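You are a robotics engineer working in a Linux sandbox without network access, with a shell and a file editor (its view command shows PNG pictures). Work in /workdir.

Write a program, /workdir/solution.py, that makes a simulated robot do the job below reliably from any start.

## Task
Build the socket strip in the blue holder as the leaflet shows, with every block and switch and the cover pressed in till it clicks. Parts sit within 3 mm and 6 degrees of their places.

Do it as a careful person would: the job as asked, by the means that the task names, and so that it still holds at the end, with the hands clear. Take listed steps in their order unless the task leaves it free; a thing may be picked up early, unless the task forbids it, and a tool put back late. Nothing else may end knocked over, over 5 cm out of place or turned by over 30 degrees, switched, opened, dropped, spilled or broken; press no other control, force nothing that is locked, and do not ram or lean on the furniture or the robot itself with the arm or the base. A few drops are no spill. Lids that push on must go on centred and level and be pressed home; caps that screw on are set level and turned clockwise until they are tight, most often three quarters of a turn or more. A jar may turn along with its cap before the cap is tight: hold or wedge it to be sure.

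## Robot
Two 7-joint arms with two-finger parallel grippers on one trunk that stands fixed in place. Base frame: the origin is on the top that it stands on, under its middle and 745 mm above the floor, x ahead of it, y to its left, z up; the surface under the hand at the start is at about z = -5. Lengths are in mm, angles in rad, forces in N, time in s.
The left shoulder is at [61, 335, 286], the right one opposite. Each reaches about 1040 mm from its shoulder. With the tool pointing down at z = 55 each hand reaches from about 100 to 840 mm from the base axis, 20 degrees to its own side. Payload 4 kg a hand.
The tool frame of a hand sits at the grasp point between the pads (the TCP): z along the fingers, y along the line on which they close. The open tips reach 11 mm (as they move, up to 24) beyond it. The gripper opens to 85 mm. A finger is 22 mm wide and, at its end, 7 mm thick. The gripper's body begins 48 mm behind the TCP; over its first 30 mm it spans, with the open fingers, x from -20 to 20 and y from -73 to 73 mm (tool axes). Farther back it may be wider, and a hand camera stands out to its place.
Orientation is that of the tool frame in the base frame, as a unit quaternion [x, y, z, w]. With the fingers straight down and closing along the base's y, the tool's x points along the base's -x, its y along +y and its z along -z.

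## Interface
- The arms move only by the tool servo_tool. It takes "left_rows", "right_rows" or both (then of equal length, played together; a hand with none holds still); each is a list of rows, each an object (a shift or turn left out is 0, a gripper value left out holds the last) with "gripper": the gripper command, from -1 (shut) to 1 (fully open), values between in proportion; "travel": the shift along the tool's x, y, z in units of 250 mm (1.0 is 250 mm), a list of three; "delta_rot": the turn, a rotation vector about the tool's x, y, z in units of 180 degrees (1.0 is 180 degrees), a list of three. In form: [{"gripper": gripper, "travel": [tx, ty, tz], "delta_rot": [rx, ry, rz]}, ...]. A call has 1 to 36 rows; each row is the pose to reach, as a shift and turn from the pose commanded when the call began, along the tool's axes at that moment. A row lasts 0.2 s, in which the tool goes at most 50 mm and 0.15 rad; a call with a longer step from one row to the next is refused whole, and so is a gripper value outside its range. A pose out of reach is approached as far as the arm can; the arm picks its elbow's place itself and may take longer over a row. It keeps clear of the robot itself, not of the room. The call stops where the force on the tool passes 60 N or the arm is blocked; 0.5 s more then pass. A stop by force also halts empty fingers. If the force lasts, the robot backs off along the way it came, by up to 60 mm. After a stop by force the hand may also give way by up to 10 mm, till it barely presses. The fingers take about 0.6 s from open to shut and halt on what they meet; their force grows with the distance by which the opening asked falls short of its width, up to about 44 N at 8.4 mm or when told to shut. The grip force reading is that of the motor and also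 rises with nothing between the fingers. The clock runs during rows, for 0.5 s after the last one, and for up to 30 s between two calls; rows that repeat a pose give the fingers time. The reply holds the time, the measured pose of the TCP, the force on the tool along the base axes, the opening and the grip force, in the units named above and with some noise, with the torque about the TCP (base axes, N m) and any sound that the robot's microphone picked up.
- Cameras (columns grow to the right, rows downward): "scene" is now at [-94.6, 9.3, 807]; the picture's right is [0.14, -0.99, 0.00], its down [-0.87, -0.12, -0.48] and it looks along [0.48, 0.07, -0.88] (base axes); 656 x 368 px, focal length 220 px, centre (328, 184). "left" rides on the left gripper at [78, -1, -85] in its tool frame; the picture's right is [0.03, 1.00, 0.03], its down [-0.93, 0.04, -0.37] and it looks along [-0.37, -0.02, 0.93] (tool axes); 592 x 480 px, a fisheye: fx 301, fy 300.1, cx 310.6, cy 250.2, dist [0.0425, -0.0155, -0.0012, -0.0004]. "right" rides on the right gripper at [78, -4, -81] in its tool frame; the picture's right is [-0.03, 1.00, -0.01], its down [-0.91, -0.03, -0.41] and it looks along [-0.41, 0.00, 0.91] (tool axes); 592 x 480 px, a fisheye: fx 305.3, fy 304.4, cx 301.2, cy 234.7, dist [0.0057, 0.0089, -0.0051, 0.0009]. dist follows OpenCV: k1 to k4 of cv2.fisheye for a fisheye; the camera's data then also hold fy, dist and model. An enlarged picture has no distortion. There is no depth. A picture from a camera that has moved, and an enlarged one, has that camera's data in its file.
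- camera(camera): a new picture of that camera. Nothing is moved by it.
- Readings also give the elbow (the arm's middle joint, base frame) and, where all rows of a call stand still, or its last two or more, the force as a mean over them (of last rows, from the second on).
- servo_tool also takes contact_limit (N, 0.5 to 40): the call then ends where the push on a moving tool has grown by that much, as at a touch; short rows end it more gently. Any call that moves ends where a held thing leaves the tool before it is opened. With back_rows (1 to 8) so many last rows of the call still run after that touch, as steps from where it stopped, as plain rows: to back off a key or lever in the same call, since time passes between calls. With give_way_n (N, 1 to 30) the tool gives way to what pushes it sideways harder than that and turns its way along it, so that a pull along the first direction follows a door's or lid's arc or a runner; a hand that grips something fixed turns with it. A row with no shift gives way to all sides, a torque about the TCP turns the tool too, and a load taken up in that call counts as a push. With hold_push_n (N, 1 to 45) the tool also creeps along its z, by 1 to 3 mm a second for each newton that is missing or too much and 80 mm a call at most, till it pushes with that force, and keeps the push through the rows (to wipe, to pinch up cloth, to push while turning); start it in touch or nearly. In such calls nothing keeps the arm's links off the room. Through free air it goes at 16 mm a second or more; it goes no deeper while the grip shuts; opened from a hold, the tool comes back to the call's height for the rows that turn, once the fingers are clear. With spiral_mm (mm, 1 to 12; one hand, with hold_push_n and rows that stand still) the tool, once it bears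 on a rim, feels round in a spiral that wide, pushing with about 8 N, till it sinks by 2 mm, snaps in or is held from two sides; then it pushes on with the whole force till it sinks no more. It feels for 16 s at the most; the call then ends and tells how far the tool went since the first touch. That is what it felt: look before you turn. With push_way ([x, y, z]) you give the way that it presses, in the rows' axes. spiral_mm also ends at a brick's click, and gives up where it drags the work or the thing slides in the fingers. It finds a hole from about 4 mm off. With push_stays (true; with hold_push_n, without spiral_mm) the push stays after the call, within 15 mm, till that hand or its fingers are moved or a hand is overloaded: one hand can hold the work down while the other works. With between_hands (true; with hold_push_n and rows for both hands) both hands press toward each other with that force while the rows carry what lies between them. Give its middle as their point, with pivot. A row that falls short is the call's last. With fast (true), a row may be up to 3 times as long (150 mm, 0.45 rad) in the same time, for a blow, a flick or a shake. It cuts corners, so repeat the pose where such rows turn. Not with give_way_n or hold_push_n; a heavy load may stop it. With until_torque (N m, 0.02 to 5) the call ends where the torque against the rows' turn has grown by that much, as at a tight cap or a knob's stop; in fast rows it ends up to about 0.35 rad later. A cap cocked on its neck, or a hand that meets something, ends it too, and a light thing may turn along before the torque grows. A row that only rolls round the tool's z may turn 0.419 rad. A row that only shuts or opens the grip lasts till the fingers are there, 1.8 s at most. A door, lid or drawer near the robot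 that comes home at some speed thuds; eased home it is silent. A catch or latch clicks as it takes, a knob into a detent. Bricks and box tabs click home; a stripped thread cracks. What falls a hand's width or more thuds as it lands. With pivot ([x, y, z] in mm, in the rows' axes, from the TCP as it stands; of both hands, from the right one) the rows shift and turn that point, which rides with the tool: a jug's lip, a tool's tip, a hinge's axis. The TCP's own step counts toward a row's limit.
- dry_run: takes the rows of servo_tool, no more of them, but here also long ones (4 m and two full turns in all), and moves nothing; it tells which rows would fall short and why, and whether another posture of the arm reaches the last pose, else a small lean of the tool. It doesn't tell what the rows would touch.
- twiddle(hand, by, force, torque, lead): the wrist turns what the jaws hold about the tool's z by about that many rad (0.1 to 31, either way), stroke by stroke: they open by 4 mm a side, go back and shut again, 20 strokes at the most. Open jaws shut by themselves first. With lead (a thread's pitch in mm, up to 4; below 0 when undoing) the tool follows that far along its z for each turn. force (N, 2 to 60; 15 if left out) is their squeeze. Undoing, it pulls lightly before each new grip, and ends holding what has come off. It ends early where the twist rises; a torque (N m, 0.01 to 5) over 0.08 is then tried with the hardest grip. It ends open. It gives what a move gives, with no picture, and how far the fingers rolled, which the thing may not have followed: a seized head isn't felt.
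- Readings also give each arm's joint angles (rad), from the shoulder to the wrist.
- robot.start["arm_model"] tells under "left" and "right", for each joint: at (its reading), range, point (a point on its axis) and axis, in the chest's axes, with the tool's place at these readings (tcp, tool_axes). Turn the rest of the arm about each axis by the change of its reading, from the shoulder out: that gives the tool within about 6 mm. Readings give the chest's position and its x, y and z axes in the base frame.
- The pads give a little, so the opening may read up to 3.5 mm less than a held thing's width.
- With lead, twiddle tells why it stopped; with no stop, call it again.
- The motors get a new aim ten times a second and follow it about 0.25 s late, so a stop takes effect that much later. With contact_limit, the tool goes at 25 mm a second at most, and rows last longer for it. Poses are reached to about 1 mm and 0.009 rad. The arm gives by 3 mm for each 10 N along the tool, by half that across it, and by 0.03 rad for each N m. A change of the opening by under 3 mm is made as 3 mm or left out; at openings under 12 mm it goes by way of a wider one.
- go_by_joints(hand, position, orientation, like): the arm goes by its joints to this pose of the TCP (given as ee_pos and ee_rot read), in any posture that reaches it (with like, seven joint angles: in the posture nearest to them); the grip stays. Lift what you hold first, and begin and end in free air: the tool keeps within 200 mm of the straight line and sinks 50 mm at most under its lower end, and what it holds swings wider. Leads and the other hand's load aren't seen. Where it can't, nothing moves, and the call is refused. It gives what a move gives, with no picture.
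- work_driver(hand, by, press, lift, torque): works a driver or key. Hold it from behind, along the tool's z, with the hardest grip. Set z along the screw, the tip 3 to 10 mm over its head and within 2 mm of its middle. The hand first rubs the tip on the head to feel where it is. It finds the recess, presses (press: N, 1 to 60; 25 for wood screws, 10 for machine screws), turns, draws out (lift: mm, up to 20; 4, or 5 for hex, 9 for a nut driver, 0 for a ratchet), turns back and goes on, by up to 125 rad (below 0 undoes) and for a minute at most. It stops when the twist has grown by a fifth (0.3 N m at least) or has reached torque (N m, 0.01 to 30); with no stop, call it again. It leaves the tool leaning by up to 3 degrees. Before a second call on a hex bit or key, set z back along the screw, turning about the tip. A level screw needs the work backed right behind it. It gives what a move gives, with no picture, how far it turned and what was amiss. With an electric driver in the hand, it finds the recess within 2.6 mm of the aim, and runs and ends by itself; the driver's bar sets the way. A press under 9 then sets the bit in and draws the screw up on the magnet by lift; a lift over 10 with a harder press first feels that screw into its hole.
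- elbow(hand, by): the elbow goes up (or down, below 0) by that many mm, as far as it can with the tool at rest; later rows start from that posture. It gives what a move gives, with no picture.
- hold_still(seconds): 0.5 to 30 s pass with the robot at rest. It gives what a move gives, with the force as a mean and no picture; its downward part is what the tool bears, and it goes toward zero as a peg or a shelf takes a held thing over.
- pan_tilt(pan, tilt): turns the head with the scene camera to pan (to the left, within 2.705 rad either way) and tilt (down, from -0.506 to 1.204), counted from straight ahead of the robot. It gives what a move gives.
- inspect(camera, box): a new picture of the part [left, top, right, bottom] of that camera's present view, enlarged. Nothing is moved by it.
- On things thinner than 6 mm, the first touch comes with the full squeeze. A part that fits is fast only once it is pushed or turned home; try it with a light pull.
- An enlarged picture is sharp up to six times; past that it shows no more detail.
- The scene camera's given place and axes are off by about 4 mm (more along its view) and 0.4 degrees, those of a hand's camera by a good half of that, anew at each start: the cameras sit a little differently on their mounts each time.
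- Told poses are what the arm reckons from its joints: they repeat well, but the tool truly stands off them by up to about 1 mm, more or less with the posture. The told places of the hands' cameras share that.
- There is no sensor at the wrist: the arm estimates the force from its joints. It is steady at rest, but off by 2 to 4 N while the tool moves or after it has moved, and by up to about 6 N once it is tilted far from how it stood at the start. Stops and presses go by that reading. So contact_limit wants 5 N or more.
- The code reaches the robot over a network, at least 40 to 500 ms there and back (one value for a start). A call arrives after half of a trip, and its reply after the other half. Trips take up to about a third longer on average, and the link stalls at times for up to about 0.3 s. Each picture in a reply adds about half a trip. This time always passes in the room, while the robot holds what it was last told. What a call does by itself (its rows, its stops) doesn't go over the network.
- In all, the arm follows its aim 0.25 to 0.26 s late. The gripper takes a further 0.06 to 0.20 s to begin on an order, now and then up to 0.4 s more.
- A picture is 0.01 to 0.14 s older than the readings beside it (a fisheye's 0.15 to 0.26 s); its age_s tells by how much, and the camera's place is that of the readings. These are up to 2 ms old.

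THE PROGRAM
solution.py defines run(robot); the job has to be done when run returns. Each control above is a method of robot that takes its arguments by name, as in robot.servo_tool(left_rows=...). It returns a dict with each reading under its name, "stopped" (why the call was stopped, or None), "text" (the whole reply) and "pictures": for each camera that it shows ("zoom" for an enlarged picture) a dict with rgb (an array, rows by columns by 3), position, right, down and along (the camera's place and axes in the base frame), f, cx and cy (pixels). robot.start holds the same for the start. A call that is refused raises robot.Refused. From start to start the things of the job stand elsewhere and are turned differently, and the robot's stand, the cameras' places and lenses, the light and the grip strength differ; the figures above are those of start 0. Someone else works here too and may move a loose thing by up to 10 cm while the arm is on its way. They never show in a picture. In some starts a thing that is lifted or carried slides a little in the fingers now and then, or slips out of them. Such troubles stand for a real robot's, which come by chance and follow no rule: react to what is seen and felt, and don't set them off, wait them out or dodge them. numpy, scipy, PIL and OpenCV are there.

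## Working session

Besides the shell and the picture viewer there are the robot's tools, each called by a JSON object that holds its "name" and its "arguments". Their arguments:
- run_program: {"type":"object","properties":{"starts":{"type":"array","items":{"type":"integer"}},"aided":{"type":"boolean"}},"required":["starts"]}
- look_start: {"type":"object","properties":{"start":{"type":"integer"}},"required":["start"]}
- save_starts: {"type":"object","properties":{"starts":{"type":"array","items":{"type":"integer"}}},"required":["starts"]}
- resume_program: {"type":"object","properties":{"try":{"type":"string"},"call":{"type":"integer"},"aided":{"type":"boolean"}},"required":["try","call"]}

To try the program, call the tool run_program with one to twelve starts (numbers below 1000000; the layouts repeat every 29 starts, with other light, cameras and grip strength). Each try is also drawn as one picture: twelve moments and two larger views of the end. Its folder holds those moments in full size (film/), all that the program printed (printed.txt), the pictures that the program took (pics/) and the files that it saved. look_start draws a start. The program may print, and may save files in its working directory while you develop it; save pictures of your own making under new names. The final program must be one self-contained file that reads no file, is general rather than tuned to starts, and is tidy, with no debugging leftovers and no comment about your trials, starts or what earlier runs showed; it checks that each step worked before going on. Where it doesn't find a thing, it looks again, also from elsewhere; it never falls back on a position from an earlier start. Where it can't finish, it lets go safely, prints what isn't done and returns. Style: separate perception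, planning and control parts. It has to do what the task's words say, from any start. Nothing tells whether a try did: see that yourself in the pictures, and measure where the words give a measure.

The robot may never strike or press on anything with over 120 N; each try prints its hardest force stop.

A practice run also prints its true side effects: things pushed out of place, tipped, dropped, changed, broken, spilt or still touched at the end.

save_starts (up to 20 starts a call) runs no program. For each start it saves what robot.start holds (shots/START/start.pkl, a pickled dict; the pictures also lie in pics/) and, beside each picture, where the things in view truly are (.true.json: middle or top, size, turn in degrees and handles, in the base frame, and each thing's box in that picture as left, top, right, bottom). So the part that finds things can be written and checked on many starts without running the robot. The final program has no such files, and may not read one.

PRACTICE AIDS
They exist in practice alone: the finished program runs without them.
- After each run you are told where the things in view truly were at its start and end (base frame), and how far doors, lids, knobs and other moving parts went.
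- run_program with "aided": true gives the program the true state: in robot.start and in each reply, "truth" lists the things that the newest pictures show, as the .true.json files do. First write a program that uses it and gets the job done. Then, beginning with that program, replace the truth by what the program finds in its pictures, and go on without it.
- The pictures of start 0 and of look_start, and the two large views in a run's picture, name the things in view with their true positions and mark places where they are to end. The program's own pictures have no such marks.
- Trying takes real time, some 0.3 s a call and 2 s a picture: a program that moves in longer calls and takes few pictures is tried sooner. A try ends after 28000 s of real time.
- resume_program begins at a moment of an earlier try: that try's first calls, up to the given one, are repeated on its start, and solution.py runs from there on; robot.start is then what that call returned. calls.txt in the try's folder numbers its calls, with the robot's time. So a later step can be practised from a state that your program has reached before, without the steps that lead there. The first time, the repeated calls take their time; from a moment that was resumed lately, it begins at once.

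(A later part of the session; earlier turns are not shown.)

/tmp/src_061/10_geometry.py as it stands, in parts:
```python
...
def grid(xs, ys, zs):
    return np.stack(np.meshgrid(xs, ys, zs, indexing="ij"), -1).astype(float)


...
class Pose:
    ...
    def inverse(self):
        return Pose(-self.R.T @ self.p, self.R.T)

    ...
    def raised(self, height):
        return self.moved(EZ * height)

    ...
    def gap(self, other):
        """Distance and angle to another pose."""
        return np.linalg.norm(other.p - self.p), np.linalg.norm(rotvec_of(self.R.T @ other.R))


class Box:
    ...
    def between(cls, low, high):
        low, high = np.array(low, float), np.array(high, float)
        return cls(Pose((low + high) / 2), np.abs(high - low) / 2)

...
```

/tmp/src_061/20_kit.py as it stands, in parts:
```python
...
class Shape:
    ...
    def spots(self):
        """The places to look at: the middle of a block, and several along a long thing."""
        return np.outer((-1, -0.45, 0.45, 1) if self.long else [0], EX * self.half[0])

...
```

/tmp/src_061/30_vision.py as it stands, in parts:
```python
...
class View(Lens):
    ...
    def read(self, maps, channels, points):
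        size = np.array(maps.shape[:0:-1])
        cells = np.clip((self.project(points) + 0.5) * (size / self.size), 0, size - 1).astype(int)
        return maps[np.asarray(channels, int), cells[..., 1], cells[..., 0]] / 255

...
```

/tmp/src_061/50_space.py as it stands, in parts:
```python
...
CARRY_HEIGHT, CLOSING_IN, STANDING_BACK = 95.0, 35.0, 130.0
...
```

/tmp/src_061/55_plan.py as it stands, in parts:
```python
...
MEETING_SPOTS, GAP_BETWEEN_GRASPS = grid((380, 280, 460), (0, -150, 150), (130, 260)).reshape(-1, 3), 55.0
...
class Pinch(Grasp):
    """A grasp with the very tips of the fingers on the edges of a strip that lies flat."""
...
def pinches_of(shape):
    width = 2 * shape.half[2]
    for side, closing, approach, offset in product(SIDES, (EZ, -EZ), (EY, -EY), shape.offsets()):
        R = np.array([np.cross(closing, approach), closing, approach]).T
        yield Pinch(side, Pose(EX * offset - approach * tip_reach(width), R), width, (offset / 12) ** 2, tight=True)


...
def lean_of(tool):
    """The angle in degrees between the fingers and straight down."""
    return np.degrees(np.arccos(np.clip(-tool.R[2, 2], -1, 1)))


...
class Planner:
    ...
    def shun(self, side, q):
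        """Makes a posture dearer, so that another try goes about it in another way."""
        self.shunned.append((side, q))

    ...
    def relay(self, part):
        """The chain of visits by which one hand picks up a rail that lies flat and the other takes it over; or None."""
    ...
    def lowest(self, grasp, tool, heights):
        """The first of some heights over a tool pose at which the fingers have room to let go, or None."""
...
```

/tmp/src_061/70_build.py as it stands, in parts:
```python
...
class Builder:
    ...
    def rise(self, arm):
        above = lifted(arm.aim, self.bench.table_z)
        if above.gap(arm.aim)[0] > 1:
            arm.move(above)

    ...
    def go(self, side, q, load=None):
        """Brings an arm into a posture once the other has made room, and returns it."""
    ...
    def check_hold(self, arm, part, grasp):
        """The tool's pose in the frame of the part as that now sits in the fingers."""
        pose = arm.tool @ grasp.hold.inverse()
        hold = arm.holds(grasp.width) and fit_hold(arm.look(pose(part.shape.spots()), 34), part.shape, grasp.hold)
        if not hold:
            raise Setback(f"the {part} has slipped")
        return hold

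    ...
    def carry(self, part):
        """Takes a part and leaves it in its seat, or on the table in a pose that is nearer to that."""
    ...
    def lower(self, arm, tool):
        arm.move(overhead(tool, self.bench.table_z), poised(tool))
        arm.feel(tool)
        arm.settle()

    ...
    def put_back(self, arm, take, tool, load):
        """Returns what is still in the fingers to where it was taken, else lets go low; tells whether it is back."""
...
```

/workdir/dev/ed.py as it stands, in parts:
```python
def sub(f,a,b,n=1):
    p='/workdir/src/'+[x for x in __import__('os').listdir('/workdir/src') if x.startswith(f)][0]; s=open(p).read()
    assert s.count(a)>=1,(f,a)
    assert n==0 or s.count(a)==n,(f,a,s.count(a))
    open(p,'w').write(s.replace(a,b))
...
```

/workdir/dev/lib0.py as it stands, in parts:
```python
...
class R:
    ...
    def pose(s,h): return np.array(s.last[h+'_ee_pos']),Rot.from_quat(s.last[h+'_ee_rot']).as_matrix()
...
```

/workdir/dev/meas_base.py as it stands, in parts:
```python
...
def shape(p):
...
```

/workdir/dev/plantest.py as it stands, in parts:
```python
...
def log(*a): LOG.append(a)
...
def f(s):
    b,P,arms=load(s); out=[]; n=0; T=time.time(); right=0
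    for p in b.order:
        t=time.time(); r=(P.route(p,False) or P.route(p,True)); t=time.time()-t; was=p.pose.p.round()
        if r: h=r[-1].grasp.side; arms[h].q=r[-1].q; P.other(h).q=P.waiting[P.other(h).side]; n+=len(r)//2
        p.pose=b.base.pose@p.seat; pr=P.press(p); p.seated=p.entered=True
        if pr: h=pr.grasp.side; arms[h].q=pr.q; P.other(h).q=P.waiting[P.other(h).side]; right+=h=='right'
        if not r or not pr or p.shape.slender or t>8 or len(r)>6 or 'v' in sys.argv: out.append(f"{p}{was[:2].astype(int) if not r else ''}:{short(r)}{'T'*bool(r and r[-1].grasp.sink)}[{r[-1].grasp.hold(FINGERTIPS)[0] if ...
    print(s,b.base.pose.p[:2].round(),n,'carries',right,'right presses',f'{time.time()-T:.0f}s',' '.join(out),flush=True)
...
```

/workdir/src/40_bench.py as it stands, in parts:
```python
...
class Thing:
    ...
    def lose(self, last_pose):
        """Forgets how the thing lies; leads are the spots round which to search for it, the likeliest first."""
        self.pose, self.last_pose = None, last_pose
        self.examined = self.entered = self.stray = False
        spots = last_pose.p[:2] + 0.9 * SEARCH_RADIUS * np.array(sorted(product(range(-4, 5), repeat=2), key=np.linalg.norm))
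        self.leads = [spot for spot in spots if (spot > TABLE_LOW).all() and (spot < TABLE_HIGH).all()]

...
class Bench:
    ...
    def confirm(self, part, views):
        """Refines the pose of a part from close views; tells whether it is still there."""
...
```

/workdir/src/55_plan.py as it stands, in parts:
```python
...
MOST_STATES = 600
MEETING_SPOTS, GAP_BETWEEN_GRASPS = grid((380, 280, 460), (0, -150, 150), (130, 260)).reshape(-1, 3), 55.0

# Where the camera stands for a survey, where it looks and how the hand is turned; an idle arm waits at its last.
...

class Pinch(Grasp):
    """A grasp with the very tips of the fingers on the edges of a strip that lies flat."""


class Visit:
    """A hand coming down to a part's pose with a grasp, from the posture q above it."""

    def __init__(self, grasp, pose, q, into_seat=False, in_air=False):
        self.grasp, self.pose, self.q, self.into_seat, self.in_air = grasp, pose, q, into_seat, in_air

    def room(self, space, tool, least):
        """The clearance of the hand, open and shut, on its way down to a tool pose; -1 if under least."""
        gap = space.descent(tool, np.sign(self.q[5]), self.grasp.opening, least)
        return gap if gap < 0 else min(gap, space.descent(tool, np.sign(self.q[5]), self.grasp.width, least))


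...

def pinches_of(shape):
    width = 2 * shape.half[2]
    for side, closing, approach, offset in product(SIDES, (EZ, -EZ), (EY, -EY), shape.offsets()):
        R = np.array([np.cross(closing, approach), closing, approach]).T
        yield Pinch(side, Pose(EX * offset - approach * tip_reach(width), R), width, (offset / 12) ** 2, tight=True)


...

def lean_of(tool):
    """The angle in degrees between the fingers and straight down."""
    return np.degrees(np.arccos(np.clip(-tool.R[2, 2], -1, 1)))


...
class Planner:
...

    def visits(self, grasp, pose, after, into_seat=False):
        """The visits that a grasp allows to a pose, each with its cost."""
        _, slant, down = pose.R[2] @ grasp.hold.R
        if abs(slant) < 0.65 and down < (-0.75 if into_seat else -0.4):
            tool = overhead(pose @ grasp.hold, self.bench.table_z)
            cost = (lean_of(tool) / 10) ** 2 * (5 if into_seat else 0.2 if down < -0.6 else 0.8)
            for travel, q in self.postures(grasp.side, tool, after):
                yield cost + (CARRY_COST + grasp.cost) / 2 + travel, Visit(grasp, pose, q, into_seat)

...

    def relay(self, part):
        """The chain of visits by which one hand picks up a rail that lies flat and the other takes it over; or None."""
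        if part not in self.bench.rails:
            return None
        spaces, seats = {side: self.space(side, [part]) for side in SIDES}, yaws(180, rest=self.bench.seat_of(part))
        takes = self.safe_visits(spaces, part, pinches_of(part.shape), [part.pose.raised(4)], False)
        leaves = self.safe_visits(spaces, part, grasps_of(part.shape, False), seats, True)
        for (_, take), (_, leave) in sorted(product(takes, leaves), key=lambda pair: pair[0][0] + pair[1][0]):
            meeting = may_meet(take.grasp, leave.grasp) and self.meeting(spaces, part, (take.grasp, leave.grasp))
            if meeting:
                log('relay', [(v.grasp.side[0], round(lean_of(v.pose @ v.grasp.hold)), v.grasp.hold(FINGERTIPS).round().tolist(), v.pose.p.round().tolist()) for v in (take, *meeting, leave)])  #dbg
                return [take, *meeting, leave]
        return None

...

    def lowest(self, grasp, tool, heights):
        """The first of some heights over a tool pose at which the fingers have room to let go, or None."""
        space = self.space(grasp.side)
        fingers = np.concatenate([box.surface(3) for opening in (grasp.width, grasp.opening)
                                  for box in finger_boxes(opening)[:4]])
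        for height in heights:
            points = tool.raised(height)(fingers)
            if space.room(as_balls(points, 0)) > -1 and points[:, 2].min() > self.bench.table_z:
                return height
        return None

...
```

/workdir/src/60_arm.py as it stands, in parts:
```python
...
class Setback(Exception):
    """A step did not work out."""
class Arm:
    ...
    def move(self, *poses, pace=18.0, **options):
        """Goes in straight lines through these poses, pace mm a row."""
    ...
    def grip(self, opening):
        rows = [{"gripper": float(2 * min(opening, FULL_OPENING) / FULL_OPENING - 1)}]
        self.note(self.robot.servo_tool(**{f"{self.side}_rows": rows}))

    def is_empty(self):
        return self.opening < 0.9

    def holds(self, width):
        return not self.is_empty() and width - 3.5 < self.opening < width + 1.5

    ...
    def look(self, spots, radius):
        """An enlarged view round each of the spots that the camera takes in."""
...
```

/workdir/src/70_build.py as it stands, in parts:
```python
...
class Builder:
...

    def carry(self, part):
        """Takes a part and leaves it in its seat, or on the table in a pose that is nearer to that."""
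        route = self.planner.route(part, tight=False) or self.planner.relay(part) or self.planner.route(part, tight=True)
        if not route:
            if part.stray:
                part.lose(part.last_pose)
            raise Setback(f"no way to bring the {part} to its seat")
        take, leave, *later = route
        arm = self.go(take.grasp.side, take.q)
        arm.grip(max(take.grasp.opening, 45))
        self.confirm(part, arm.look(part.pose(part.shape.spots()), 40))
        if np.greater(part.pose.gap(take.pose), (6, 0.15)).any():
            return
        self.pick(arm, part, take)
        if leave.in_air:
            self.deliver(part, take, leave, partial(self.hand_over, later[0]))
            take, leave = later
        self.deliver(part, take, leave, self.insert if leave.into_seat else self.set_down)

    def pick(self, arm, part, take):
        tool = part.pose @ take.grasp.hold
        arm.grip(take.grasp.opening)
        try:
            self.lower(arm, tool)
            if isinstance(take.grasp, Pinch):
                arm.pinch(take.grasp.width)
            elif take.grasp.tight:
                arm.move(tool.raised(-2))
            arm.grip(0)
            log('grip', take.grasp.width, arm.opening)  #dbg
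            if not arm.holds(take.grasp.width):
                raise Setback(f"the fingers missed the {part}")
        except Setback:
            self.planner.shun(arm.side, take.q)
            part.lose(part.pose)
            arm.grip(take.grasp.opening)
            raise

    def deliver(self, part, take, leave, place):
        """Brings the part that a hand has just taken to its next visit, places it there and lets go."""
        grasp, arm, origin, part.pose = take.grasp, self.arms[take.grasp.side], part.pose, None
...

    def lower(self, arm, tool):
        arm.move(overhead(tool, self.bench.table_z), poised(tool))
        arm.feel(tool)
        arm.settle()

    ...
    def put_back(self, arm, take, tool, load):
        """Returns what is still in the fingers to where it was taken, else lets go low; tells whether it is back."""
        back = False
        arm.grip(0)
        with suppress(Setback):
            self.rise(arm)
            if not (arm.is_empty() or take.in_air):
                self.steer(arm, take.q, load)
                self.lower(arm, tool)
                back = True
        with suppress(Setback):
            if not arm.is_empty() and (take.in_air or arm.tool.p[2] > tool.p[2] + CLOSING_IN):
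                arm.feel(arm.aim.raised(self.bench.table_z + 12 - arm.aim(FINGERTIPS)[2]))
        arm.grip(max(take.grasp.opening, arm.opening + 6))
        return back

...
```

```bash
cd /workdir && cat > /tmp/e2.py <<'EOF'
exec(open('/workdir/dev/ed.py').read())
sub('55','MEETING_SPOTS, GAP_BETWEEN_GRASPS = grid((380, 280, 460), (0, -150, 150), (130, 260)).reshape(-1, 3), 55.0\n','')
between('55','class Pinch(Grasp):','class Visit:','')
sub('55','''into_seat=False, in_air=False):
        self.grasp, self.pose, self.q, self.into_seat, self.in_air = grasp, pose, q, into_seat, in_air''','''into_seat=False):
        self.grasp, self.pose, self.q, self.into_seat = grasp, pose, q, into_seat''')
between('55','def pinches_of(shape):','def lean_of(tool):','')
between('55','    def relay(self, part):','    def lowest(self, grasp','')
between('70','    def carry(self, part):','    def lower(self, arm, tool):','''    def carry(self, part):
        """Takes a part and leaves it in its seat, or on the table in a pose that is nearer to that."""
        route = self.planner.route(part, tight=False) or self.planner.route(part, tight=True)
        if not route:
            if part.stray:
                part.lose(part.last_pose)
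            raise Setback(f"no way to bring the {part} to its seat")
        take, leave = route[:2]
        arm = self.go(take.grasp.side, take.q)
        arm.grip(max(take.grasp.opening, 45))
        self.confirm(part, arm.look(part.pose(part.shape.spots()), 40))
        if np.less_equal(part.pose.gap(take.pose), (6, 0.15)).all():
            self.pick(arm, part, take)
            self.deliver(arm, part, take, leave)

    def pick(self, arm, part, take):
        tool = part.pose @ take.grasp.hold
        arm.grip(take.grasp.opening)
        try:
            self.lower(arm, tool)
            if take.grasp.tight:
                arm.move(tool.raised(-2))
            arm.grip(0)
            log('grip', take.grasp.width, arm.opening)  #dbg
            if not arm.holds(take.grasp.width):
                raise Setback(f"the fingers missed the {part}")
        except Setback:
            self.planner.shun(arm.side, take.q)
            part.lose(part.pose)
            arm.grip(take.grasp.opening)
            raise

    def deliver(self, arm, part, take, leave):
        """Brings the part that a hand has just taken to its next visit, places it there and lets go."""
        grasp, load = take.grasp, part.load(take.grasp.hold)
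        origin, part.pose = part.pose, None
        try:
            self.rise(arm)
            self.go(arm.side, leave.q, load)
            place = self.insert if leave.into_seat else self.set_down
            place(arm, part, leave, self.check_hold(arm, part, grasp))
        except Setback:
            self.planner.shun(arm.side, leave.q)
            last_pose = arm.tool @ grasp.hold.inverse()
            over_its_slot = part in self.bench.rails and not part.stray and np.hypot(*(last_pose.p - origin.p)[:2]) < 5
            if self.put_back(arm, take, origin @ grasp.hold, load) or over_its_slot:
                part.pose = origin
            else:
                part.lose(last_pose)
            raise
        part.stray = False
        arm.grip(grasp.opening)
        self.rise(arm)

''')
sub('70','if not (arm.is_empty() or take.in_air):','if not arm.is_empty():')
sub('70','and (take.in_air or arm.tool.p[2] > tool.p[2] + CLOSING_IN):','and arm.tool.p[2] > tool.p[2] + CLOSING_IN:')
EOF
python /tmp/e2.py; grep -n "in_air\|Pinch\|backed\|NEARLY" src/*; sed -i 's/grasp\.sink/grasp.tight/' dev/plantest.py; cat src/00_head.py src/10_geometry.py src/15_robot.py
```

```text
"""Builds the socket strip in the blue holder as its leaflet shows."""

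from contextlib import suppress
from copy import copy
from functools import cached_property, lru_cache, partial
from heapq import heappop, heappush
from itertools import count, permutations, product

import cv2
import numpy as np
from scipy.ndimage import label, map_coordinates
from scipy.spatial.transform import Rotation

# ======================================================================
# Geometry
# ======================================================================

EX, EY, EZ = np.eye(3)
QUARTER = np.pi / 2


def unit(v):
    v = np.asarray(v, float)
    return v / (np.linalg.norm(v, axis=-1, keepdims=True) + 1e-12)


def turn(rotvec):
    return cv2.Rodrigues(np.asarray(rotvec, float))[0]


def rotvec_of(matrix):
    return Rotation.from_matrix(matrix).as_rotvec()


def heading(v):
    return np.arctan2(v[1], v[0])


def wrapped(angle):
    return (angle + np.pi) % (2 * np.pi) - np.pi


def swing(a, b):
    """The least turn that brings the direction a to b."""
    axis = np.cross(a, b)
    return turn(unit(axis) * np.arctan2(np.linalg.norm(axis), np.dot(a, b)))


def grid(xs, ys, zs):
    return np.stack(np.meshgrid(xs, ys, zs, indexing="ij"), -1).astype(float)


def sides_of(half):
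    """Outward direction and both ends for each side of a level rectangle round the origin."""
    for out, along in ((EX, EY), (-EX, EY), (EY, EX), (-EY, EX)):
        middle, arm = out * abs(out[:2] @ half), along * abs(along[:2] @ half)
        yield out, middle - arm, middle + arm


class Pose:
    """A rigid frame: origin p, axes in the columns of R."""

    def __init__(self, p=(0, 0, 0), R=np.eye(3)):
        self.p, self.R = np.array(p, float), np.array(R, float)

    def __matmul__(self, other):
        return Pose(self.p + self.R @ other.p, self.R @ other.R)

    def __call__(self, points):
        return np.asarray(points, float) @ self.R.T + self.p

    def local(self, points):
        return (np.asarray(points, float) - self.p) @ self.R

    def inverse(self):
        return Pose(-self.R.T @ self.p, self.R.T)

    def moved(self, shift):
        return Pose(self.p + shift, self.R)

    def raised(self, height):
        return self.moved(EZ * height)

    def turned(self, rotvec, about=None):
        about = self.p if about is None else about
        R = turn(rotvec)
        return Pose(about + R @ (self.p - about), R @ self.R)

    def nudged(self, x):
        """Shifted by x[:3] and turned by x[3:6], both in its own axes."""
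        return self @ Pose(x[:3], turn(x[3:6]))

    def towards(self, other, share):
        step = self.inverse() @ other
        return self @ Pose(step.p * share, turn(rotvec_of(step.R) * share))

    def gap(self, other):
        """Distance and angle to another pose."""
        return np.linalg.norm(other.p - self.p), np.linalg.norm(rotvec_of(self.R.T @ other.R))


class Box:
    """A solid box round the origin of a pose, padded all round by a radius."""

    def __init__(self, pose, half, radius=0.0):
        self.pose, self.half, self.radius = pose, np.array(half, float), radius

    @classmethod
    def between(cls, low, high):
        low, high = np.array(low, float), np.array(high, float)
        return cls(Pose((low + high) / 2), np.abs(high - low) / 2)

    @classmethod
    def capsule(cls, a, b, radius):
        way = np.subtract(b, a)
        return cls(Pose(a + way / 2, swing(EZ, unit(way))), EZ * np.linalg.norm(way) / 2, radius)

    def grown(self, margin):
        return Box(self.pose, np.maximum(self.half + margin, 0), self.radius)

    def scaled(self, scale):
        return Box(Pose(self.pose.p * scale, self.pose.R), self.half * scale)

    def placed(self, frame):
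        return Box(frame @ self.pose, self.half, self.radius)

    def corners(self):
        return self.pose(np.array(list(product((-1, 1), repeat=3))) * (self.half + self.radius))

    def surface(self, step):
        points = grid(*[np.linspace(-h, h, int(np.ceil(2 * h / step)) + 1) for h in self.half]).reshape(-1, 3)
        return self.pose(points[(np.abs(points) > self.half - 1e-6).any(1)])

    def distance(self, points):
        d = np.abs(self.pose.local(points)) - self.half
        return np.linalg.norm(np.maximum(d, 0), axis=-1) + np.minimum(d.max(-1), 0) - self.radius

    def entry(self, eye, ways):
        """After what multiple of each way a ray from the eye enters the box; infinite where it misses."""
        start, half = self.pose.local(eye), self.half + self.radius
        ways = ways @ self.pose.R + 1e-9
        a, b = (-half - start) / ways, (half - start) / ways
        enter, leave = np.minimum(a, b).max(-1), np.maximum(a, b).min(-1)
        return np.where((enter < leave) & (leave > 0), enter, np.inf)

    def hides(self, eye, points):
        return self.entry(eye, points - eye) < 1


class Edges:
    """Points along the edges of a model. Each has its edge's direction, the normals of the two faces
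    that meet there and, where that is known, the direction in which the brighter side lies."""

    def __init__(self, rows=np.zeros((0, 5, 3))):
        self.rows = rows
        self.points, self.tangents, self.face_a, self.face_b, self.bright = rows.transpose(1, 0, 2)

    @classmethod
    def line(cls, a, b, step, faces=(EZ, EZ), bright=(0, 0, 0)):
        a, b = np.array(a, float), np.array(b, float)
        count = max(1, int(round(np.linalg.norm(b - a) / step)))
        rows = np.tile(np.array([a, unit(b - a), *faces, bright], float), (count, 1, 1))
        rows[:, 0] += (np.arange(count)[:, None] + 0.5) / count * (b - a)
        return cls(rows)

    @classmethod
    def rectangle(cls, centre, half, step, bright=0):
        """A level rectangle; bright is 1 where the outside is the brighter side, -1 for the inside."""
        return cls.join(cls.line(a + centre, b + centre, step, bright=out * bright) for out, a, b in sides_of(half))

    @classmethod
    def rim(cls, z, half, step, slopes):
        """A level rectangle between two rings of faces whose normals rise at these angles."""
        return cls.join(cls.line(a + EZ * z, b + EZ * z, step, [out * np.cos(s) + EZ * np.sin(s) for s in slopes])
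                        for out, a, b in sides_of(half))

    @classmethod
    def circle(cls, centre, radius, bright=0, raised=False):
        outs = [turn(EZ * angle)[:, 0] for angle in np.linspace(0, 2 * np.pi, 16, endpoint=False)]
        return cls(np.array([[centre + out * radius, np.cross(EZ, out), EZ, out if raised else EZ, out * bright]
                             for out in outs]))

    @classmethod
    def join(cls, many):
        return cls(np.concatenate([edges.rows for edges in many]))

    def __getitem__(self, which):
        return Edges(self.rows[which])

    def __len__(self):
        return len(self.rows)

    def placed(self, pose, scale=1.0):
        rows = self.rows @ pose.R.T
        rows[:, 0] = (rows[:, 0] + pose.p) * scale
        return Edges(rows)

    def facing(self, eye):
        """Which points face an eye; what is only drawn on a face must not be seen edge-on."""
        sight = unit(eye - self.points)
        front = np.maximum((sight * self.face_a).sum(1), (sight * self.face_b).sum(1))
        return front > 0.2 * (self.face_a == self.face_b).all(1)


# ======================================================================
# Models: the robot
# ======================================================================

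SIDES = ("left", "right")
UPPER_ARM, FOREARM, WRIST_TO_TCP = 420.8, 314.3, 309.5
JOINT_LOW = np.array([-2.9, -2.0, -2.9, 0.3, -2.8, -1.9, -2.8])
JOINT_HIGH = np.array([2.9, 2.0, 2.9, 2.5, 2.8, 1.9, 2.8])
JOINT_LEVERS = np.array([400, 400, 300, 400, 200, 330, 120])
FULL_OPENING = 85.0
PAD_HALF_WIDTH, PAD_THICKNESS, PAD_LENGTH, PAD_RUBBER = 11.0, 6.57, 37.5, 1.41
PAD_GIVE = 1.2
FINGERTIPS = np.array([0, 0, 24.0])
FINGERS_DOWN = np.diag([1.0, -1.0, -1.0])
MAST = [Box.capsule((0, 0, 0), (0, 0, 55), 54), Box.between((-60, -28, 80), (73, 28, 108)),
        Box.capsule((-5, 0, 105), (-135, 0, 740), 22)]


def tip_reach(opening):
    """How far the fingertips stand beyond the TCP; they swing on links 57 mm long."""
    return np.sqrt(57.15 ** 2 - (opening / 2 - 5) ** 2) - 32.8


def finger_boxes(opening):
    """Both fingers with their linkage, in the tool's frame."""
    half, tip = opening / 2, tip_reach(opening)
    pieces = [(PAD_HALF_WIDTH, half, half + PAD_THICKNESS, tip - PAD_LENGTH, tip),
              (8, half + PAD_THICKNESS, half + 14, tip - 22, tip - 3),
              (10, half + PAD_THICKNESS, half + 21, tip - 40, tip - 22),
              (20, half, half + 34, tip - 62, tip - 41),
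              (20, half, 64 + opening / 9, -95, -48 + opening / 8),
              (20, 0, half, -95, -48)]
    return [Box.between((-x, side * y0, z0), (x, side * y1, z1))
            for x, y0, y1, z0, z1 in pieces for side in (1, -1)]


def pad_edges(opening):
    """The edges of the finger pads as the hand's own camera sees them, in the tool's frame."""
    tip, x, lines = tip_reach(opening - 0.4), PAD_HALF_WIDTH, []
    for side in (1, -1):
        inner, seam, outer = side * (opening / 2 + np.array([0, PAD_RUBBER, PAD_THICKNESS]))
        lines += [((x, seam, tip - 35), (x, seam, tip - 6), EY * side),
                  ((x, outer, tip - 35), (x, outer, tip - 6), EY * 0),
                  ((-x, inner, tip - 34), (-x, inner, tip - 6), -EX),
                  ((x, inner + side, tip - PAD_LENGTH), (x, outer - side, tip - PAD_LENGTH), EZ),
                  ((-7, inner, tip), (7, inner, tip), EZ)]
    return Edges.join(Edges.line(a, b, 1.0, (-EZ, -EZ), bright) for a, b, bright in lines)


@lru_cache(maxsize=None)
def hand_balls(opening):
    """The hand and wrist as balls (x, y, z, radius) in the tool's frame."""
    boxes = finger_boxes(opening)
    fine = np.concatenate([box.surface(7) for box in boxes[:4]])
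    coarse = np.concatenate([box.surface(20) for box in boxes[4:]])
    body = [(0, 0, -90, 46), (0, 0, -130, 48), (0, 0, -180, 48), (0, 0, -245, 48), (0, 0, -310, 58),
            (85, 0, -95, 31), (55, 0, -120, 30), (-40, 0, -97, 30), (50, 25, -152, 40), (50, -25, -152, 40)]
    return np.concatenate([as_balls(fine, 0), as_balls(coarse, 2), body])


def as_balls(points, radius):
    return np.column_stack([points, np.full(len(points), float(radius))])


class Chain:
    """The kinematics of one arm. Joint values times signs are the robot's own readings."""

    def __init__(self, side):
        sign = 1 if side == "left" else -1
        self.shoulder = np.array([60.0, 330.0 * sign, 285.8])
        self.signs = np.array([-sign, 1, sign, 1, sign, 1, sign])
        foot = self.shoulder * [1, 1, 0]
        self.column = [Box(Pose(foot - 10 * EZ), (51, 51, 10)), Box.capsule(foot, self.shoulder, 48)]

    def links(self, q):
        """Elbow, wrist and tool pose."""
        upper = turn(EZ * q[0]) @ turn(EY * q[1])
        fore = upper @ turn(EZ * q[2]) @ turn(EY * q[3])
        hand = fore @ turn(EZ * q[4]) @ turn(EY * q[5]) @ turn(EZ * (q[6] + np.pi))
        elbow = self.shoulder + UPPER_ARM * upper[:, 2]
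        wrist = elbow + FOREARM * fore[:, 2]
        return elbow, wrist, Pose(wrist + WRIST_TO_TCP * hand[:, 2], hand)

    def tool(self, q):
        return self.links(q)[2]

    def stand(self, q):
        """Foot plate, column and upper arm as solids."""
        return [*self.column, Box.capsule(self.shoulder, self.links(q)[0], 62)]

    def solids(self, q):
        elbow, wrist, tool = self.links(q)
        return self.stand(q) + [Box.capsule(elbow, wrist, 60), Box.capsule(wrist, tool.p, 60),
                                Box.between((-60, -75, -180), (110, 75, 24)).placed(tool)]

    def posture(self, tool, bend):
        """The elbow-up posture for a tool pose with the wrist bent either way (1, -1), if in reach."""
        way = tool.p - WRIST_TO_TCP * tool.R[:, 2] - self.shoulder
        span = np.linalg.norm(way)
        elbow = np.arccos(np.clip((span ** 2 - UPPER_ARM ** 2 - FOREARM ** 2) / (2 * UPPER_ARM * FOREARM), -1, 1))
        lift = np.arccos(way[2] / span) - np.arctan2(FOREARM * np.sin(elbow), UPPER_ARM + FOREARM * np.cos(elbow))
        rest = (turn(EZ * heading(way)) @ turn(EY * (lift + elbow))).T @ tool.R
        roll, pitch = heading(bend * rest[:, 2]), bend * np.arccos(np.clip(rest[2, 2], -1, 1))
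        twist = heading(-(turn(EZ * roll) @ turn(EY * pitch)).T @ rest[:, 0])
        q = np.array([heading(way), lift, 0, elbow, roll, pitch, twist])
        return q if (q > JOINT_LOW).all() and (q < JOINT_HIGH).all() else None

    def with_tips_at(self, q, point):
        """The posture q with shoulder and elbow reset so that the fingertips come near a point."""
        q, free = q.copy(), [0, 1, 3]
        for _ in range(8):
            here = self.tool(q)(FINGERTIPS)
            slopes = np.array([self.tool(q + 1e-3 * step)(FINGERTIPS) - here for step in np.eye(7)[free]]) / 1e-3
            q[free] += np.clip(np.linalg.solve(slopes @ slopes.T + 400 * np.eye(3), slopes @ (point - here)), -0.3, 0.3)
            q[free] = np.clip(q, JOINT_LOW, JOINT_HIGH)[free]
        return q
```

```bash
cd /workdir && cat src/20_kit.py src/30_vision.py
```

```text
# ======================================================================
# Models: the kit (nominal sizes in mm; its true scale is measured)
# ======================================================================

SWITCH_COLOURS = ("red", "yellow", "green", "blue")
POCKETS = ("mains", "fuse", "breaker", "lamp") + ("switch", "outlet") * 4 + ("charger",)
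FOOTPRINTS = {"mains": (22, 30), "fuse": (12, 28), "breaker": (18, 18), "lamp": (12, 12),
              "switch": (15, 24), "outlet": (38, 32), "charger": (20, 24)}
BODY_PAINTS = {"mains": "black", "fuse": "brown", "breaker": "grey", "lamp": "orange",
               "switch": "black", "outlet": "cream", "charger": "purple"}
KEY_PAINTS = {**BODY_PAINTS, "breaker": "red", "outlet": "white"}
KNOBS = {"breaker": (5, 5, 2.7), "switch": (6.5, 10.9, 2.7)}
BLOCK_TOP, CHAMFER, POCKET_WALL = 17.0, 1.1, 4.6
RAIL_HALF, COVER_HALF, RACK_HALF = (130, 1, 10), (182.8, 29.1, 16.5), (144.8, 34.1, 6.1)
DECK_HALF, HOLDER_HALF = (179.7, 26.05), (204.7, 40.8)
SLOT_Y, RACK_SLOT_Y, RACK_RAIL_Z = 22.2, 17.1, 7.5

# Heights in the base's frame, whose origin is the middle of its deck.
RIM_Z, FLOOR_Z, LIP_Z, HOLDER_Z, TABLE_Z = 1.41, -10.4, -10.4, -9.06, -18.3

LEAFLET_HALF_WIDTH, LEAFLET_HEIGHT, LEAFLET_LEAN = 213.5, 302.0, np.radians(30)
LEAFLET_SWITCH_SPOTS = [(45, y, 0) for y in (-95, -118, -141.5, -165)]

# Hue (degrees) with its tolerance, range of saturation, range of brightness against the table's.
PAINTS = {"red": (357, 13, 0.3, 1, 0.5, 9), "yellow": (54, 10, 0.35, 1, 0.6, 9),
          "green": (137, 18, 0.3, 1, 0.4, 9), "blue": (222, 18, 0.3, 1, 0.4, 9),
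          "purple": (265, 13, 0.25, 1, 0.4, 9), "orange": (20, 13, 0.33, 1, 0.9, 9),
          "brown": (11, 17, 0.18, 1, 0.25, 1.2), "wood": (32, 13, 0.3, 1, 0.5, 9),
          "brass": (50, 12, 0.6, 1, 0.1, 9), "wall": (120, 35, 0.09, 1, 0, 9),
          "cream": (52, 30, 0.09, 0.4, 0.6, 9), "black": (0, 180, 0, 0.25, 0, 0.65),
          "grey": (0, 180, 0, 0.13, 0.55, 1.8), "white": (0, 180, 0, 0.24, 1.2, 9), "paper": (0, 180, 0, 0.15, 1, 9)}


class Shape:
    """What a thing looks like (edges, marks, dabs of paint) and the room it takes (solids, body first).

    A dab is a point, the normal of its face and the name of a paint."""

    def __init__(self, solids, edges, dabs=(), marks=(), scale=1.0):
        self.nominal = solids, edges, dabs, marks
        self.solids = [box.scaled(scale) for box in solids]
        self.body, self.half = self.solids[0], self.solids[0].half
        self.long, self.slender = self.half[0] > 40, self.half[0] < 0.4 * self.half[2]
        self.marks = Edges.join([Edges(), *marks]).placed(Pose(), scale)
        self.edges = Edges.join([*edges, *marks]).placed(Pose(), scale)
        self.dabs = np.array([[*np.multiply(point, scale), *normal, list(PAINTS).index(paint)]
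                              for point, normal, paint in dabs]).reshape(-1, 7)

    def at_scale(self, scale):
        return Shape(*self.nominal, scale)

    def spots(self):
        """The places to look at: the middle of a block, and several along a long thing."""
        return np.outer((-1, -0.45, 0.45, 1) if self.long else [0], EX * self.half[0])

    def offsets(self):
        """How far from its middle a hand may take or press the thing."""
        return (0, 30, -30, 60, -60, 90, -90) if self.long else (0,)

    def in_sight(self, view, pose, points):
        seen, eye = view.shows(pose(points)), pose.local(view.camera.p)
        for box in self.solids:
            seen &= ~box.grown(-np.minimum(CHAMFER, box.half / 2)).hides(eye, points)
        return seen

    def edges_in(self, view, pose, edges=None):
        edges = self.edges if edges is None else edges
        return edges[edges.facing(pose.local(view.camera.p)) & self.in_sight(view, pose, edges.points)]

    def dabs_in(self, view, pose):
        points, normals = self.dabs[:, :3], self.dabs[:, 3:6]
        facing = (unit(pose.local(view.camera.p) - points) * normals).sum(1) > 0.25
        return self.dabs[facing & self.in_sight(view, pose, points)]


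def pocket_middles():
    pitches = np.array([FOOTPRINTS[kind][0] + POCKET_WALL for kind in POCKETS])
    return np.cumsum(pitches) - pitches / 2 - pitches.sum() / 2


def pocket_outlines(z, margin):
    return [Edges.rectangle((x, 0, z), np.array(FOOTPRINTS[kind]) / 2 + margin, 3, bright=1)
            for x, kind in zip(pocket_middles(), POCKETS)]


def upright_edges(half, step):
    return [Edges.line(np.multiply(half, (x, y, -1)), np.multiply(half, (x, y, 1)), step, (EX * x, EY * y))
            for x, y in product((1, -1), repeat=2)]


def on_both_sides(drawing, y):
    """A level drawing set upright on the two faces that lie at a distance y from the middle."""
    return [drawing.placed(half_turn @ Pose(-y * EY, turn(EX * QUARTER))) for half_turn in yaws(180)]


def rocker_edges():
    """The outline of a switch's rocker, which dips in its middle."""
    edges = [Edges.rim(BLOCK_TOP, (5.6, 10), 2, (0, 0))]
    for x, y in product((1, -1), repeat=2):
        corner = (5.6 * x, 10 * y, BLOCK_TOP + 2.4)
        edges += [Edges.line(corner, (5.6 * x, 0, BLOCK_TOP + 1.4), 2, (EZ, EX * x)),
                  Edges.line(corner, (0, *corner[1:]), 2, (EZ, EY * y))]
    return edges


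def block_marks(kind, half):
    """The details that tell a block's top from its foot."""
    top = EZ * BLOCK_TOP
    marks = {
        "mains": [Edges.circle(top + EY * y, radius, bright) for y in (4.4, -4.4)
                  for radius, bright in ((5.3, 1), (1.4, -1))],
        "fuse": [Edges.rectangle(top, (0.75, 8), 1.5, bright=1)],
        "breaker": [Edges.circle(top + EZ * 2.6, 4.9, raised=True)],
        "lamp": [Edges.circle(top + EZ * 1.3, 3.7, raised=True)],
        "switch": [Edges.rim(4, half[:2], 3, (0, 0))],
        "outlet": [Edges.circle(top + EY * y, 2.6, bright=1) for y in (9.9, -9.9)],
        "charger": [Edges.rectangle(top + EX * x, (1.6, 4.5), 1.5, bright=1) for x in (4.2, -4.2)],
    }[kind]
    return marks + on_both_sides(Edges.rectangle(-3.5 * EY, (3, 5.5), 1.5), half[1]) * (kind != "lamp")


def block_dabs(kind, colour, half):
    dabs = []
    for axis, side in product(range(3), (1, -1)):
        normal = np.eye(3)[axis] * side
        for a, b in product((-0.55, 0.55), repeat=2):
            point = np.insert([a, b], axis, side) * half + 2.2 * EZ * bool(kind == "switch" and normal[2] > 0)
            paint = "white" if kind == "outlet" and normal[2] > 0 else BODY_PAINTS[kind]
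            dabs.append((point, normal, colour if colour and point[2] > 4 else paint))
        if kind == "breaker":
            dabs += [(EZ * (BLOCK_TOP + 1.7) + normal * (3, 3, 1), normal, "red")] * 3
    return dabs


def block_shape(kind, colour):
    half = np.array([*np.divide(FOOTPRINTS[kind], 2), BLOCK_TOP])
    edges = upright_edges(half - EZ * CHAMFER, 2)
    for end in (-1, 1):
        edges += [Edges.rim(end * (BLOCK_TOP - CHAMFER), half[:2], 2, (0, end * QUARTER / 2)),
                  Edges.rim(end * BLOCK_TOP, half[:2] - CHAMFER, 2, (end * QUARTER / 2, end * QUARTER))]
    if kind == "switch":
        edges[-1:] = rocker_edges()
    solids = [Box(Pose(), half)] + ([Box(Pose(EZ * BLOCK_TOP), KNOBS[kind])] if kind in KNOBS else [])
    return Shape(solids, edges, block_dabs(kind, colour, half), block_marks(kind, half))


def base_shape():
    edges = pocket_outlines(0.3, 0.35) + pocket_outlines(RIM_Z, 1.45)
    edges += [Edges.rectangle(EZ * 0, DECK_HALF, 4, bright=-1), Edges.rectangle(EZ * HOLDER_Z, HOLDER_HALF, 2)]
    edges += [Edges.rectangle((0, y, -0.9), (130.7, 1.35), 6, bright=1) for y in (SLOT_Y, -SLOT_Y)]
    dabs = [(point, EZ, "blue") for point in Edges.rectangle(EZ * HOLDER_Z, (198, 36.5), 25).points]
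    solids = [Box(Pose(EZ * (TABLE_Z + top) / 2), (*half, (top - TABLE_Z) / 2))
              for half, top in ((DECK_HALF, 0), (HOLDER_HALF, HOLDER_Z))]
    return Shape(solids, edges, dabs)


def assembly_shape(members):
    """Several shapes, each with its pose, as one."""
    return Shape([box.placed(pose) for shape, pose in members for box in shape.solids],
                 [shape.edges.placed(pose) for shape, pose in members])


def cover_shape():
    *half, top = COVER_HALF
    edges = [Edges.rectangle(EZ * top, half, 3, bright=-1), Edges.rim(-top, half, 6, (0, -QUARTER))]
    dabs = [((x, y, top), EZ, "white") for x, y in product(pocket_middles(), (23, -23))]
    dabs += [((x, 0, top), EZ, "black") for x in pocket_middles()]
    return Shape([Box(Pose(), COVER_HALF)], edges, dabs, pocket_outlines(top, 0.7))


def rail_shape():
    *half, top = RAIL_HALF
    ends = [Edges.line((x, -0.7, top), (x, 0.7, top), 0.2) for x in (half[0], -half[0])]
    edges = [Edges.rim(top, half, 4, (0, QUARTER)), *upright_edges(RAIL_HALF, 2), *ends]
    dabs = [((x, side, z), EY * side, "brass") for x, side, z in product(np.linspace(-124, 124, 9), (1, -1), (7, -5))]
    return Shape([Box(Pose(), RAIL_HALF)], edges, dabs)


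def fallen_rail_shape():
    """Out of a slot, a rail also shows its foot; the copper contacts on its faces mark its top."""
    (solids, edges, dabs, _), (x, y, z) = rail_shape().nominal, RAIL_HALF
    foot = Edges.line((-x, -z, 0), (x, -z, 0), 5)
    contacts = Edges.join(Edges.rectangle((place, 3.3, 0), (3, 5.2), 5) for place in range(-112, 113, 32))
    return Shape(solids, edges + on_both_sides(foot, y), dabs, on_both_sides(contacts, y))


def rack_shape():
    *half, top = RACK_HALF
    dabs = [((x, y, top), EZ, "wood") for x, y in product(np.linspace(-138, 138, 12), (28, -28))]
    edges = [Edges.rectangle(EZ * top, half, 4), Edges.rim(-top, half, 4, (0, -QUARTER))]
    return Shape([Box(Pose(), RACK_HALF)], edges, dabs)


def leaflet_shape():
    """Origin in the middle of its foot, x up the sheet, z out of its face."""
    w, h = LEAFLET_HALF_WIDTH, LEAFLET_HEIGHT
    edges = [Edges.rectangle((h / 2, 0, 0), (h / 2, w), 6)]
    edges += [Edges.line((x, -w + 9, 0), (x, w - 9, 0), 12) for x in (7, 95, 183.5, 272)]
    edges += [Edges.line((95, y, 0), (272, y, 0), 8) for y in (-204.5, -102, 0, 102, 204.5)]
    edges += [Edges.line((7, y, 0), (95, y, 0), 8) for y in (-204.5, -51, 102, 204.5)]
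    prop = Box.between((0, -w, 0), (h * 0.85, w, 60)).placed(Pose().turned(-2 * LEAFLET_LEAN * EY, EX * h))
    dabs = [(point, EZ, "paper") for point in grid((15, 80, 170), np.linspace(-195, 195, 8), [0]).reshape(-1, 3)]
    return Shape([Box.between((0, -w, -40), (h, w, 0)), prop], edges, dabs)


# ======================================================================
# Perception: pictures and edge fitting
# ======================================================================

DIRECTIONS = 8
PLAIN_GREY = np.full(3, 128.0)
CLOSE_REACHES = (5, 3.5, 2.5, 1.5, 1, 0.6)


class Lens:
    """A camera (x right, y down, z along) with the optics of a picture."""

    def __init__(self, picture, camera):
        self.camera = camera
        self.f = np.array([picture["f"], picture.get("fy", picture["f"])], float)
        self.centre = np.array([picture["cx"], picture["cy"]], float) - 0.5
        self.dist = picture.get("dist") if picture.get("model") == "fisheye" else None
        self.size = np.array(np.shape(picture["rgb"])[1::-1])

    @staticmethod
    def told_pose(picture):
        u, _, vt = np.linalg.svd(np.array([picture[k] for k in ("right", "down", "along")]).T)
        return Pose(picture["position"], u @ vt)

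    def project(self, points):
        local = self.camera.local(points)
        if self.dist is None:
            return local[..., :2] / np.maximum(local[..., 2:], 1.0) * self.f + self.centre
        radius = np.linalg.norm(local[..., :2], axis=-1, keepdims=True) + 1e-9
        angle = np.arctan2(radius, local[..., 2:])
        bent = angle * (1 + sum(k * np.minimum(angle, 1.3) ** (2 * i + 2) for i, k in enumerate(self.dist)))
        return local[..., :2] / radius * bent * self.f + self.centre

    def within(self, pixels, border):
        return ((pixels >= border) & (pixels <= self.size - 1 - border)).all(-1)

    def density(self, point):
        """Pixels to a millimetre at this point."""
        return self.f[0] / max(self.camera.local(point)[2], 1.0)


class View(Lens):
    """An undistorted picture, with the depths at which known boxes block it; grey is the table's colour to its camera."""

    def __init__(self, picture, side, tool, mount, grey=PLAIN_GREY):
        super().__init__(picture, tool @ mount)
        self.side, self.tool, self.grey = side, tool, grey
        self.rgb = np.asarray(picture["rgb"], np.uint8)
        self.depths = np.full(self.size[::-1] // 2 + 1, np.inf, np.float32)
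        self.softened = {}

    def block(self, boxes):
        for box in boxes:
            corners = box.corners()
            if self.camera.local(corners)[:, 2].max() < 1:
                continue
            cells = np.clip(self.project(corners) / 2, 0, self.size // 2).astype(int)
            (left, top), (right, bottom) = cells.min(0), cells.max(0) + 1
            rays = (grid(range(left, right), range(top, bottom), [0.5])[:, :, 0] * 2 - [*self.centre, 0]) / [*self.f, 1]
            patch = self.depths[top:bottom, left:right]
            np.minimum(patch, box.entry(self.camera.p, rays @ self.camera.R.T).T, out=patch)
        return self

    def behind(self, boxes):
        """A copy of the view that is also blocked by these boxes."""
        view = copy(self)
        view.depths = self.depths.copy()
        return view.block(boxes)

    def shows(self, points, border=2):
        pixels, depths = self.project(points), (points - self.camera.p) @ self.camera.R[:, 2]
        u, v = np.moveaxis(np.clip(pixels / 2 + 0.5, 0, self.size // 2).astype(int), -1, 0)
        return self.within(pixels, border) & (depths < self.depths[v, u])

    def sample(self, pixels):
        """The colours at a two-dimensional array of pixels."""
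        return np.float32(cv2.remap(self.rgb, np.float32(pixels), None, cv2.INTER_LINEAR, borderMode=cv2.BORDER_REPLICATE))

    def tones(self):
        """Hue, saturation and brightness, with the table's grey nearby taken as neutral and as brightness 1."""
        rgb = cv2.GaussianBlur(np.float32(self.rgb), (0, 0), 0.7) + 1
        few = rgb[::4, ::4]
        lit, grey = few.max(-1) > 0.3 * np.percentile(few, 90), self.grey
        for tolerance in (0.08, 0.1):
            neutral = lit & ((few / grey).min(-1) > (1 - tolerance) * (few / grey).max(-1))
            grey = np.median(few[neutral], 0) if neutral.mean() > 0.03 else grey
        level, light = (few / grey).mean(-1), 1.0
        for tolerance in (0.45, 0.25):
            weight = 1.0 * (neutral & (np.abs(np.log(level / light)) < tolerance))
            light = (cv2.GaussianBlur(level * weight, (0, 0), 12) + 0.02) / (cv2.GaussianBlur(weight, (0, 0), 12) + 0.02)
        balanced = rgb / grey / cv2.resize(light, self.size)[..., None]
        return cv2.split(cv2.cvtColor(balanced.astype(np.float32), cv2.COLOR_RGB2HSV))

    @cached_property
    def bare(self):
        """A stack of one map that is 255 where the bare table shows."""
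        _, saturation, brightness = self.tones()
        fine, coarse = (cv2.GaussianBlur(brightness, (0, 0), sigma) for sigma in (1, 3))
        plain = (cv2.GaussianBlur(saturation, (0, 0), 1) < 0.15) & (fine > 0.5) & (fine < 1.35)
        plain &= np.abs(fine - coarse) < 0.05
        return cv2.morphologyEx(plain * np.uint8(255), cv2.MORPH_OPEN, disc(3))[None]

    def expanse(self, places):
        """Like bare, but only its largest patch and those at some places, which leaves out blank faces of things."""
        unblocked = cv2.resize(np.isinf(self.depths).astype(np.uint8), self.size)
        labels = cv2.connectedComponents(self.bare[0] * unblocked)[1][None]
        largest = np.bincount(labels.ravel(), minlength=2)[1:].argmax() + 1
        return self.bare * unblocked * np.isin(labels, [largest, *self.read(255 * labels, 0, places[self.shows(places)])])

    @cached_property
    def paints(self):
        """For each paint a map of how much each pixel looks like it, from 0 to 255."""
        hue, saturation, brightness = self.tones()
        maps = []
        for middle, tolerance, dull, vivid, dark, light in PAINTS.values():
            excess = [(np.abs((hue - middle + 180) % 360 - 180) - tolerance) / 10,
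                      (dull - saturation) / (0.6 * dull + 0.01), (saturation - vivid) / 0.12,
                      (dark - brightness) / 0.3, (brightness - light) / 0.3]
            maps.append(np.uint8(255 * np.prod([np.clip(1 - e, 0, 1) for e in excess], 0)))
        return np.array(maps)

    def slopes(self):
        """For each direction a map of how clearly an edge faces that way, from 0 to 255."""
        smooth = cv2.GaussianBlur(np.log(np.float32(self.rgb) + 40), (0, 0), 1.0)
        dx, dy = (cv2.Sobel(smooth, -1, *order, scale=0.125) for order in ((1, 0), (0, 1)))
        xx, xy, yy = (dx * dx).sum(-1), (dx * dy).sum(-1), (dy * dy).sum(-1)
        for angle in np.float32(np.arange(DIRECTIONS) * np.pi / DIRECTIONS):
            across = xx * np.cos(angle) ** 2 + xy * np.sin(2 * angle) + yy * np.sin(angle) ** 2
            yield np.uint8(255 * (across / (xx + yy + 0.01 ** 2)) ** 4)

    def evidence(self, slack):
        """Paint and edge maps in one stack of half the size, softened so that they forgive a miss by slack pixels."""
        slack = max(1, int(round(slack)))
        if slack not in self.softened:
            maps = [*self.paints, *(cv2.dilate(slope, disc((slack + 1) // 2)) for slope in self.slopes())]
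            self.softened = {slack: np.array([cv2.resize(cv2.GaussianBlur(m, (0, 0), 0.5 * slack), self.size // 2)
                                              for m in maps])}
        return self.softened[slack]

    def read(self, maps, channels, points):
        size = np.array(maps.shape[:0:-1])
        cells = np.clip((self.project(points) + 0.5) * (size / self.size), 0, size - 1).astype(int)
        return maps[np.asarray(channels, int), cells[..., 1], cells[..., 0]] / 255

    def sweep(self, maps, channels, points, shifts):
        """What the maps hold at each of the points (rows) under each of the shifts (columns)."""
        rows, columns = maps.shape[1:]
        optics = np.vstack([np.column_stack([np.diag(self.f), self.centre + 0.5]) * columns / self.size[0], EZ])
        u, v, w = np.float32(optics @ self.camera.local(points).T)[..., None] + np.float32(
            optics @ (shifts @ self.camera.R).T)[:, None]
        cells = np.int32(np.clip(v / w, 0, rows - 1)) * columns + np.int32(np.clip(u / w, 0, columns - 1))
        return maps.take(cells + np.int32(channels)[:, None] * rows * columns) / np.float32(255)

    def trace(self, edges, pose):
        """Pixels and unit normals of a model's edges; the normals point to the brighter side."""
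        pixels = self.project(pose(edges.points))
        along = unit(self.project(pose(edges.points + 0.5 * edges.tangents)) - pixels)
        normals = along[:, ::-1] * [1, -1]
        side = ((self.project(pose(edges.points + 0.5 * edges.bright)) - pixels) * normals).sum(1)
        return pixels, normals * np.where(side < 0, -1, 1)[:, None]


def disc(radius):
    return cv2.getStructuringElement(cv2.MORPH_ELLIPSE, (2 * radius + 1,) * 2)


def match_edges(view, edges, pose, reach):
    """For each model point the sharp edge that crosses its normal within reach (mm):
    its pixel, the normal and a weight from 0 (none found) to 1."""
    pixels, normals = view.trace(edges, pose)
    span = max(2.0, reach * view.density(pose(edges.points.mean(0))))
    steps = np.arange(-int(span) - 5, int(span) + 6)
    line = pixels[:, None] + steps[None, :, None] * normals[:, None]
    sideways = (normals[:, ::-1] * [1, -1])[:, None]
    profile = sum(view.sample(line + k * sideways) for k in (-2, -1, 0, 1, 2)) / 5
    profile = np.log(profile + 40)
    slope = profile[:, 2:] - profile[:, :-2]
    sharp = slope[:, 3:-3] - (slope[:, :-6] + slope[:, 6:]) / 2
    slope = slope[:, 3:-3]
    strength = np.maximum((sharp * unit(slope)).sum(-1), 0)
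    strength = np.minimum(strength, np.linalg.norm(slope, axis=-1))
    strength[edges.bright.any(1)[:, None] & (slope.sum(-1) < 0)] = 0
    before, here, after = strength[:, :-2], strength[:, 1:-1], strength[:, 2:]
    steps = steps[5:-5]
    clear = here ** 2 / (here ** 2 + 0.06 ** 2) * ((here >= before) & (here > after))
    rows = np.arange(len(pixels))
    best = (clear * here ** 0.25 * np.exp(-0.7 * (steps / span) ** 2)).argmax(1)
    a, b, c = before[rows, best], here[rows, best], after[rows, best]
    offset = steps[best] + np.clip((a - c) / (2 * (a - 2 * b + c) - 1e-9), -0.5, 0.5)
    return pixels + offset[:, None] * normals, normals, clear[rows, best]


def fit_edges(views, model, place, spread, reaches, guess=0.0):
    """Robust fit of a model to the edges in several views.

    model(i, x) gives the visible edges for view i with their pose, place(i, x, points) puts model
    points into the world. The parameters x have zero mean and this spread. Returns x and the share
    of the model's points that lie on an edge."""
    spread = np.maximum(np.array(spread, float), 1e-6)
    x, share = np.zeros(len(spread)) + guess, 0.0
    for reach in reaches:
        matches = []
        for i, view in enumerate(views):
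            edges, pose = model(i, x)
            if len(edges):
                moved = Edges(edges.rows.copy())
                moved.points[:] = pose.local(place(i, x, edges.points))
                density = view.density(pose(edges.points.mean(0)))
                matches.append((i, edges.points, max(0.7, 0.25 * reach * density),
                                *match_edges(view, moved, pose, reach)))
        if not matches:
            return x, 0.0

        def misses(at):
            return np.concatenate([((views[i].project(place(i, at, points)) - found) * normals).sum(1) / slack
                                   for i, points, slack, found, normals, _ in matches])

        clear = np.concatenate([match[-1] for match in matches])
        miss = misses(x)
        slopes = np.stack([(misses(x + 0.01 * step) - miss) / 0.01 for step in np.diag(spread)], 1)
        change = np.zeros(len(x))
        for loosen in (4, 2, 1, 1, 1):
            weight = clear / (1 + ((miss + slopes @ change) / loosen) ** 2) ** 2
            weighted = slopes.T * weight
            change = -np.linalg.solve(weighted @ slopes + np.eye(len(x)), weighted @ miss + x / spread)
        x = x + change * spread
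        share = float(np.mean(clear * (np.abs(misses(x)) < 1.5)))
    return x, share


def fit_pose(views, shape, pose, spread, reaches):
    """Refines the pose of a shape; the spread is along and about the shape's own axes."""
    def model(i, x):
        return shape.edges_in(views[i], pose.nudged(x)), pose.nudged(x)

    x, share = fit_edges(views, model, lambda i, x, points: pose.nudged(x)(points), spread, reaches)
    return pose.nudged(x), share


def as_seen(frame, error, points):
    """Where points seem to be to a camera on a frame that truly stands off by an error."""
    return frame(frame.nudged(error).local(points))


def camera_error(view, opening):
    """How far a hand's camera truly stands from where it is told to be, from its view of the fingers."""
    edges = pad_edges(opening)
    edges = edges[view.within(view.project(view.tool(edges.points)), 20)]
    fits = [fit_edges([view], lambda i, x: (edges, view.tool),
                      lambda i, x, points: as_seen(view.camera, x, view.tool(points)),
                      [2.5] * 3 + [0.0045] * 3, (3.5, 2.5, 1.5, 0.8, 0.5), (*shift, 0, 0, 0))
            for shift in product((0, 3, -3), (0, 3, -3), (0, 6, -6))]
    return max(fits, key=lambda fit: fit[1])
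```

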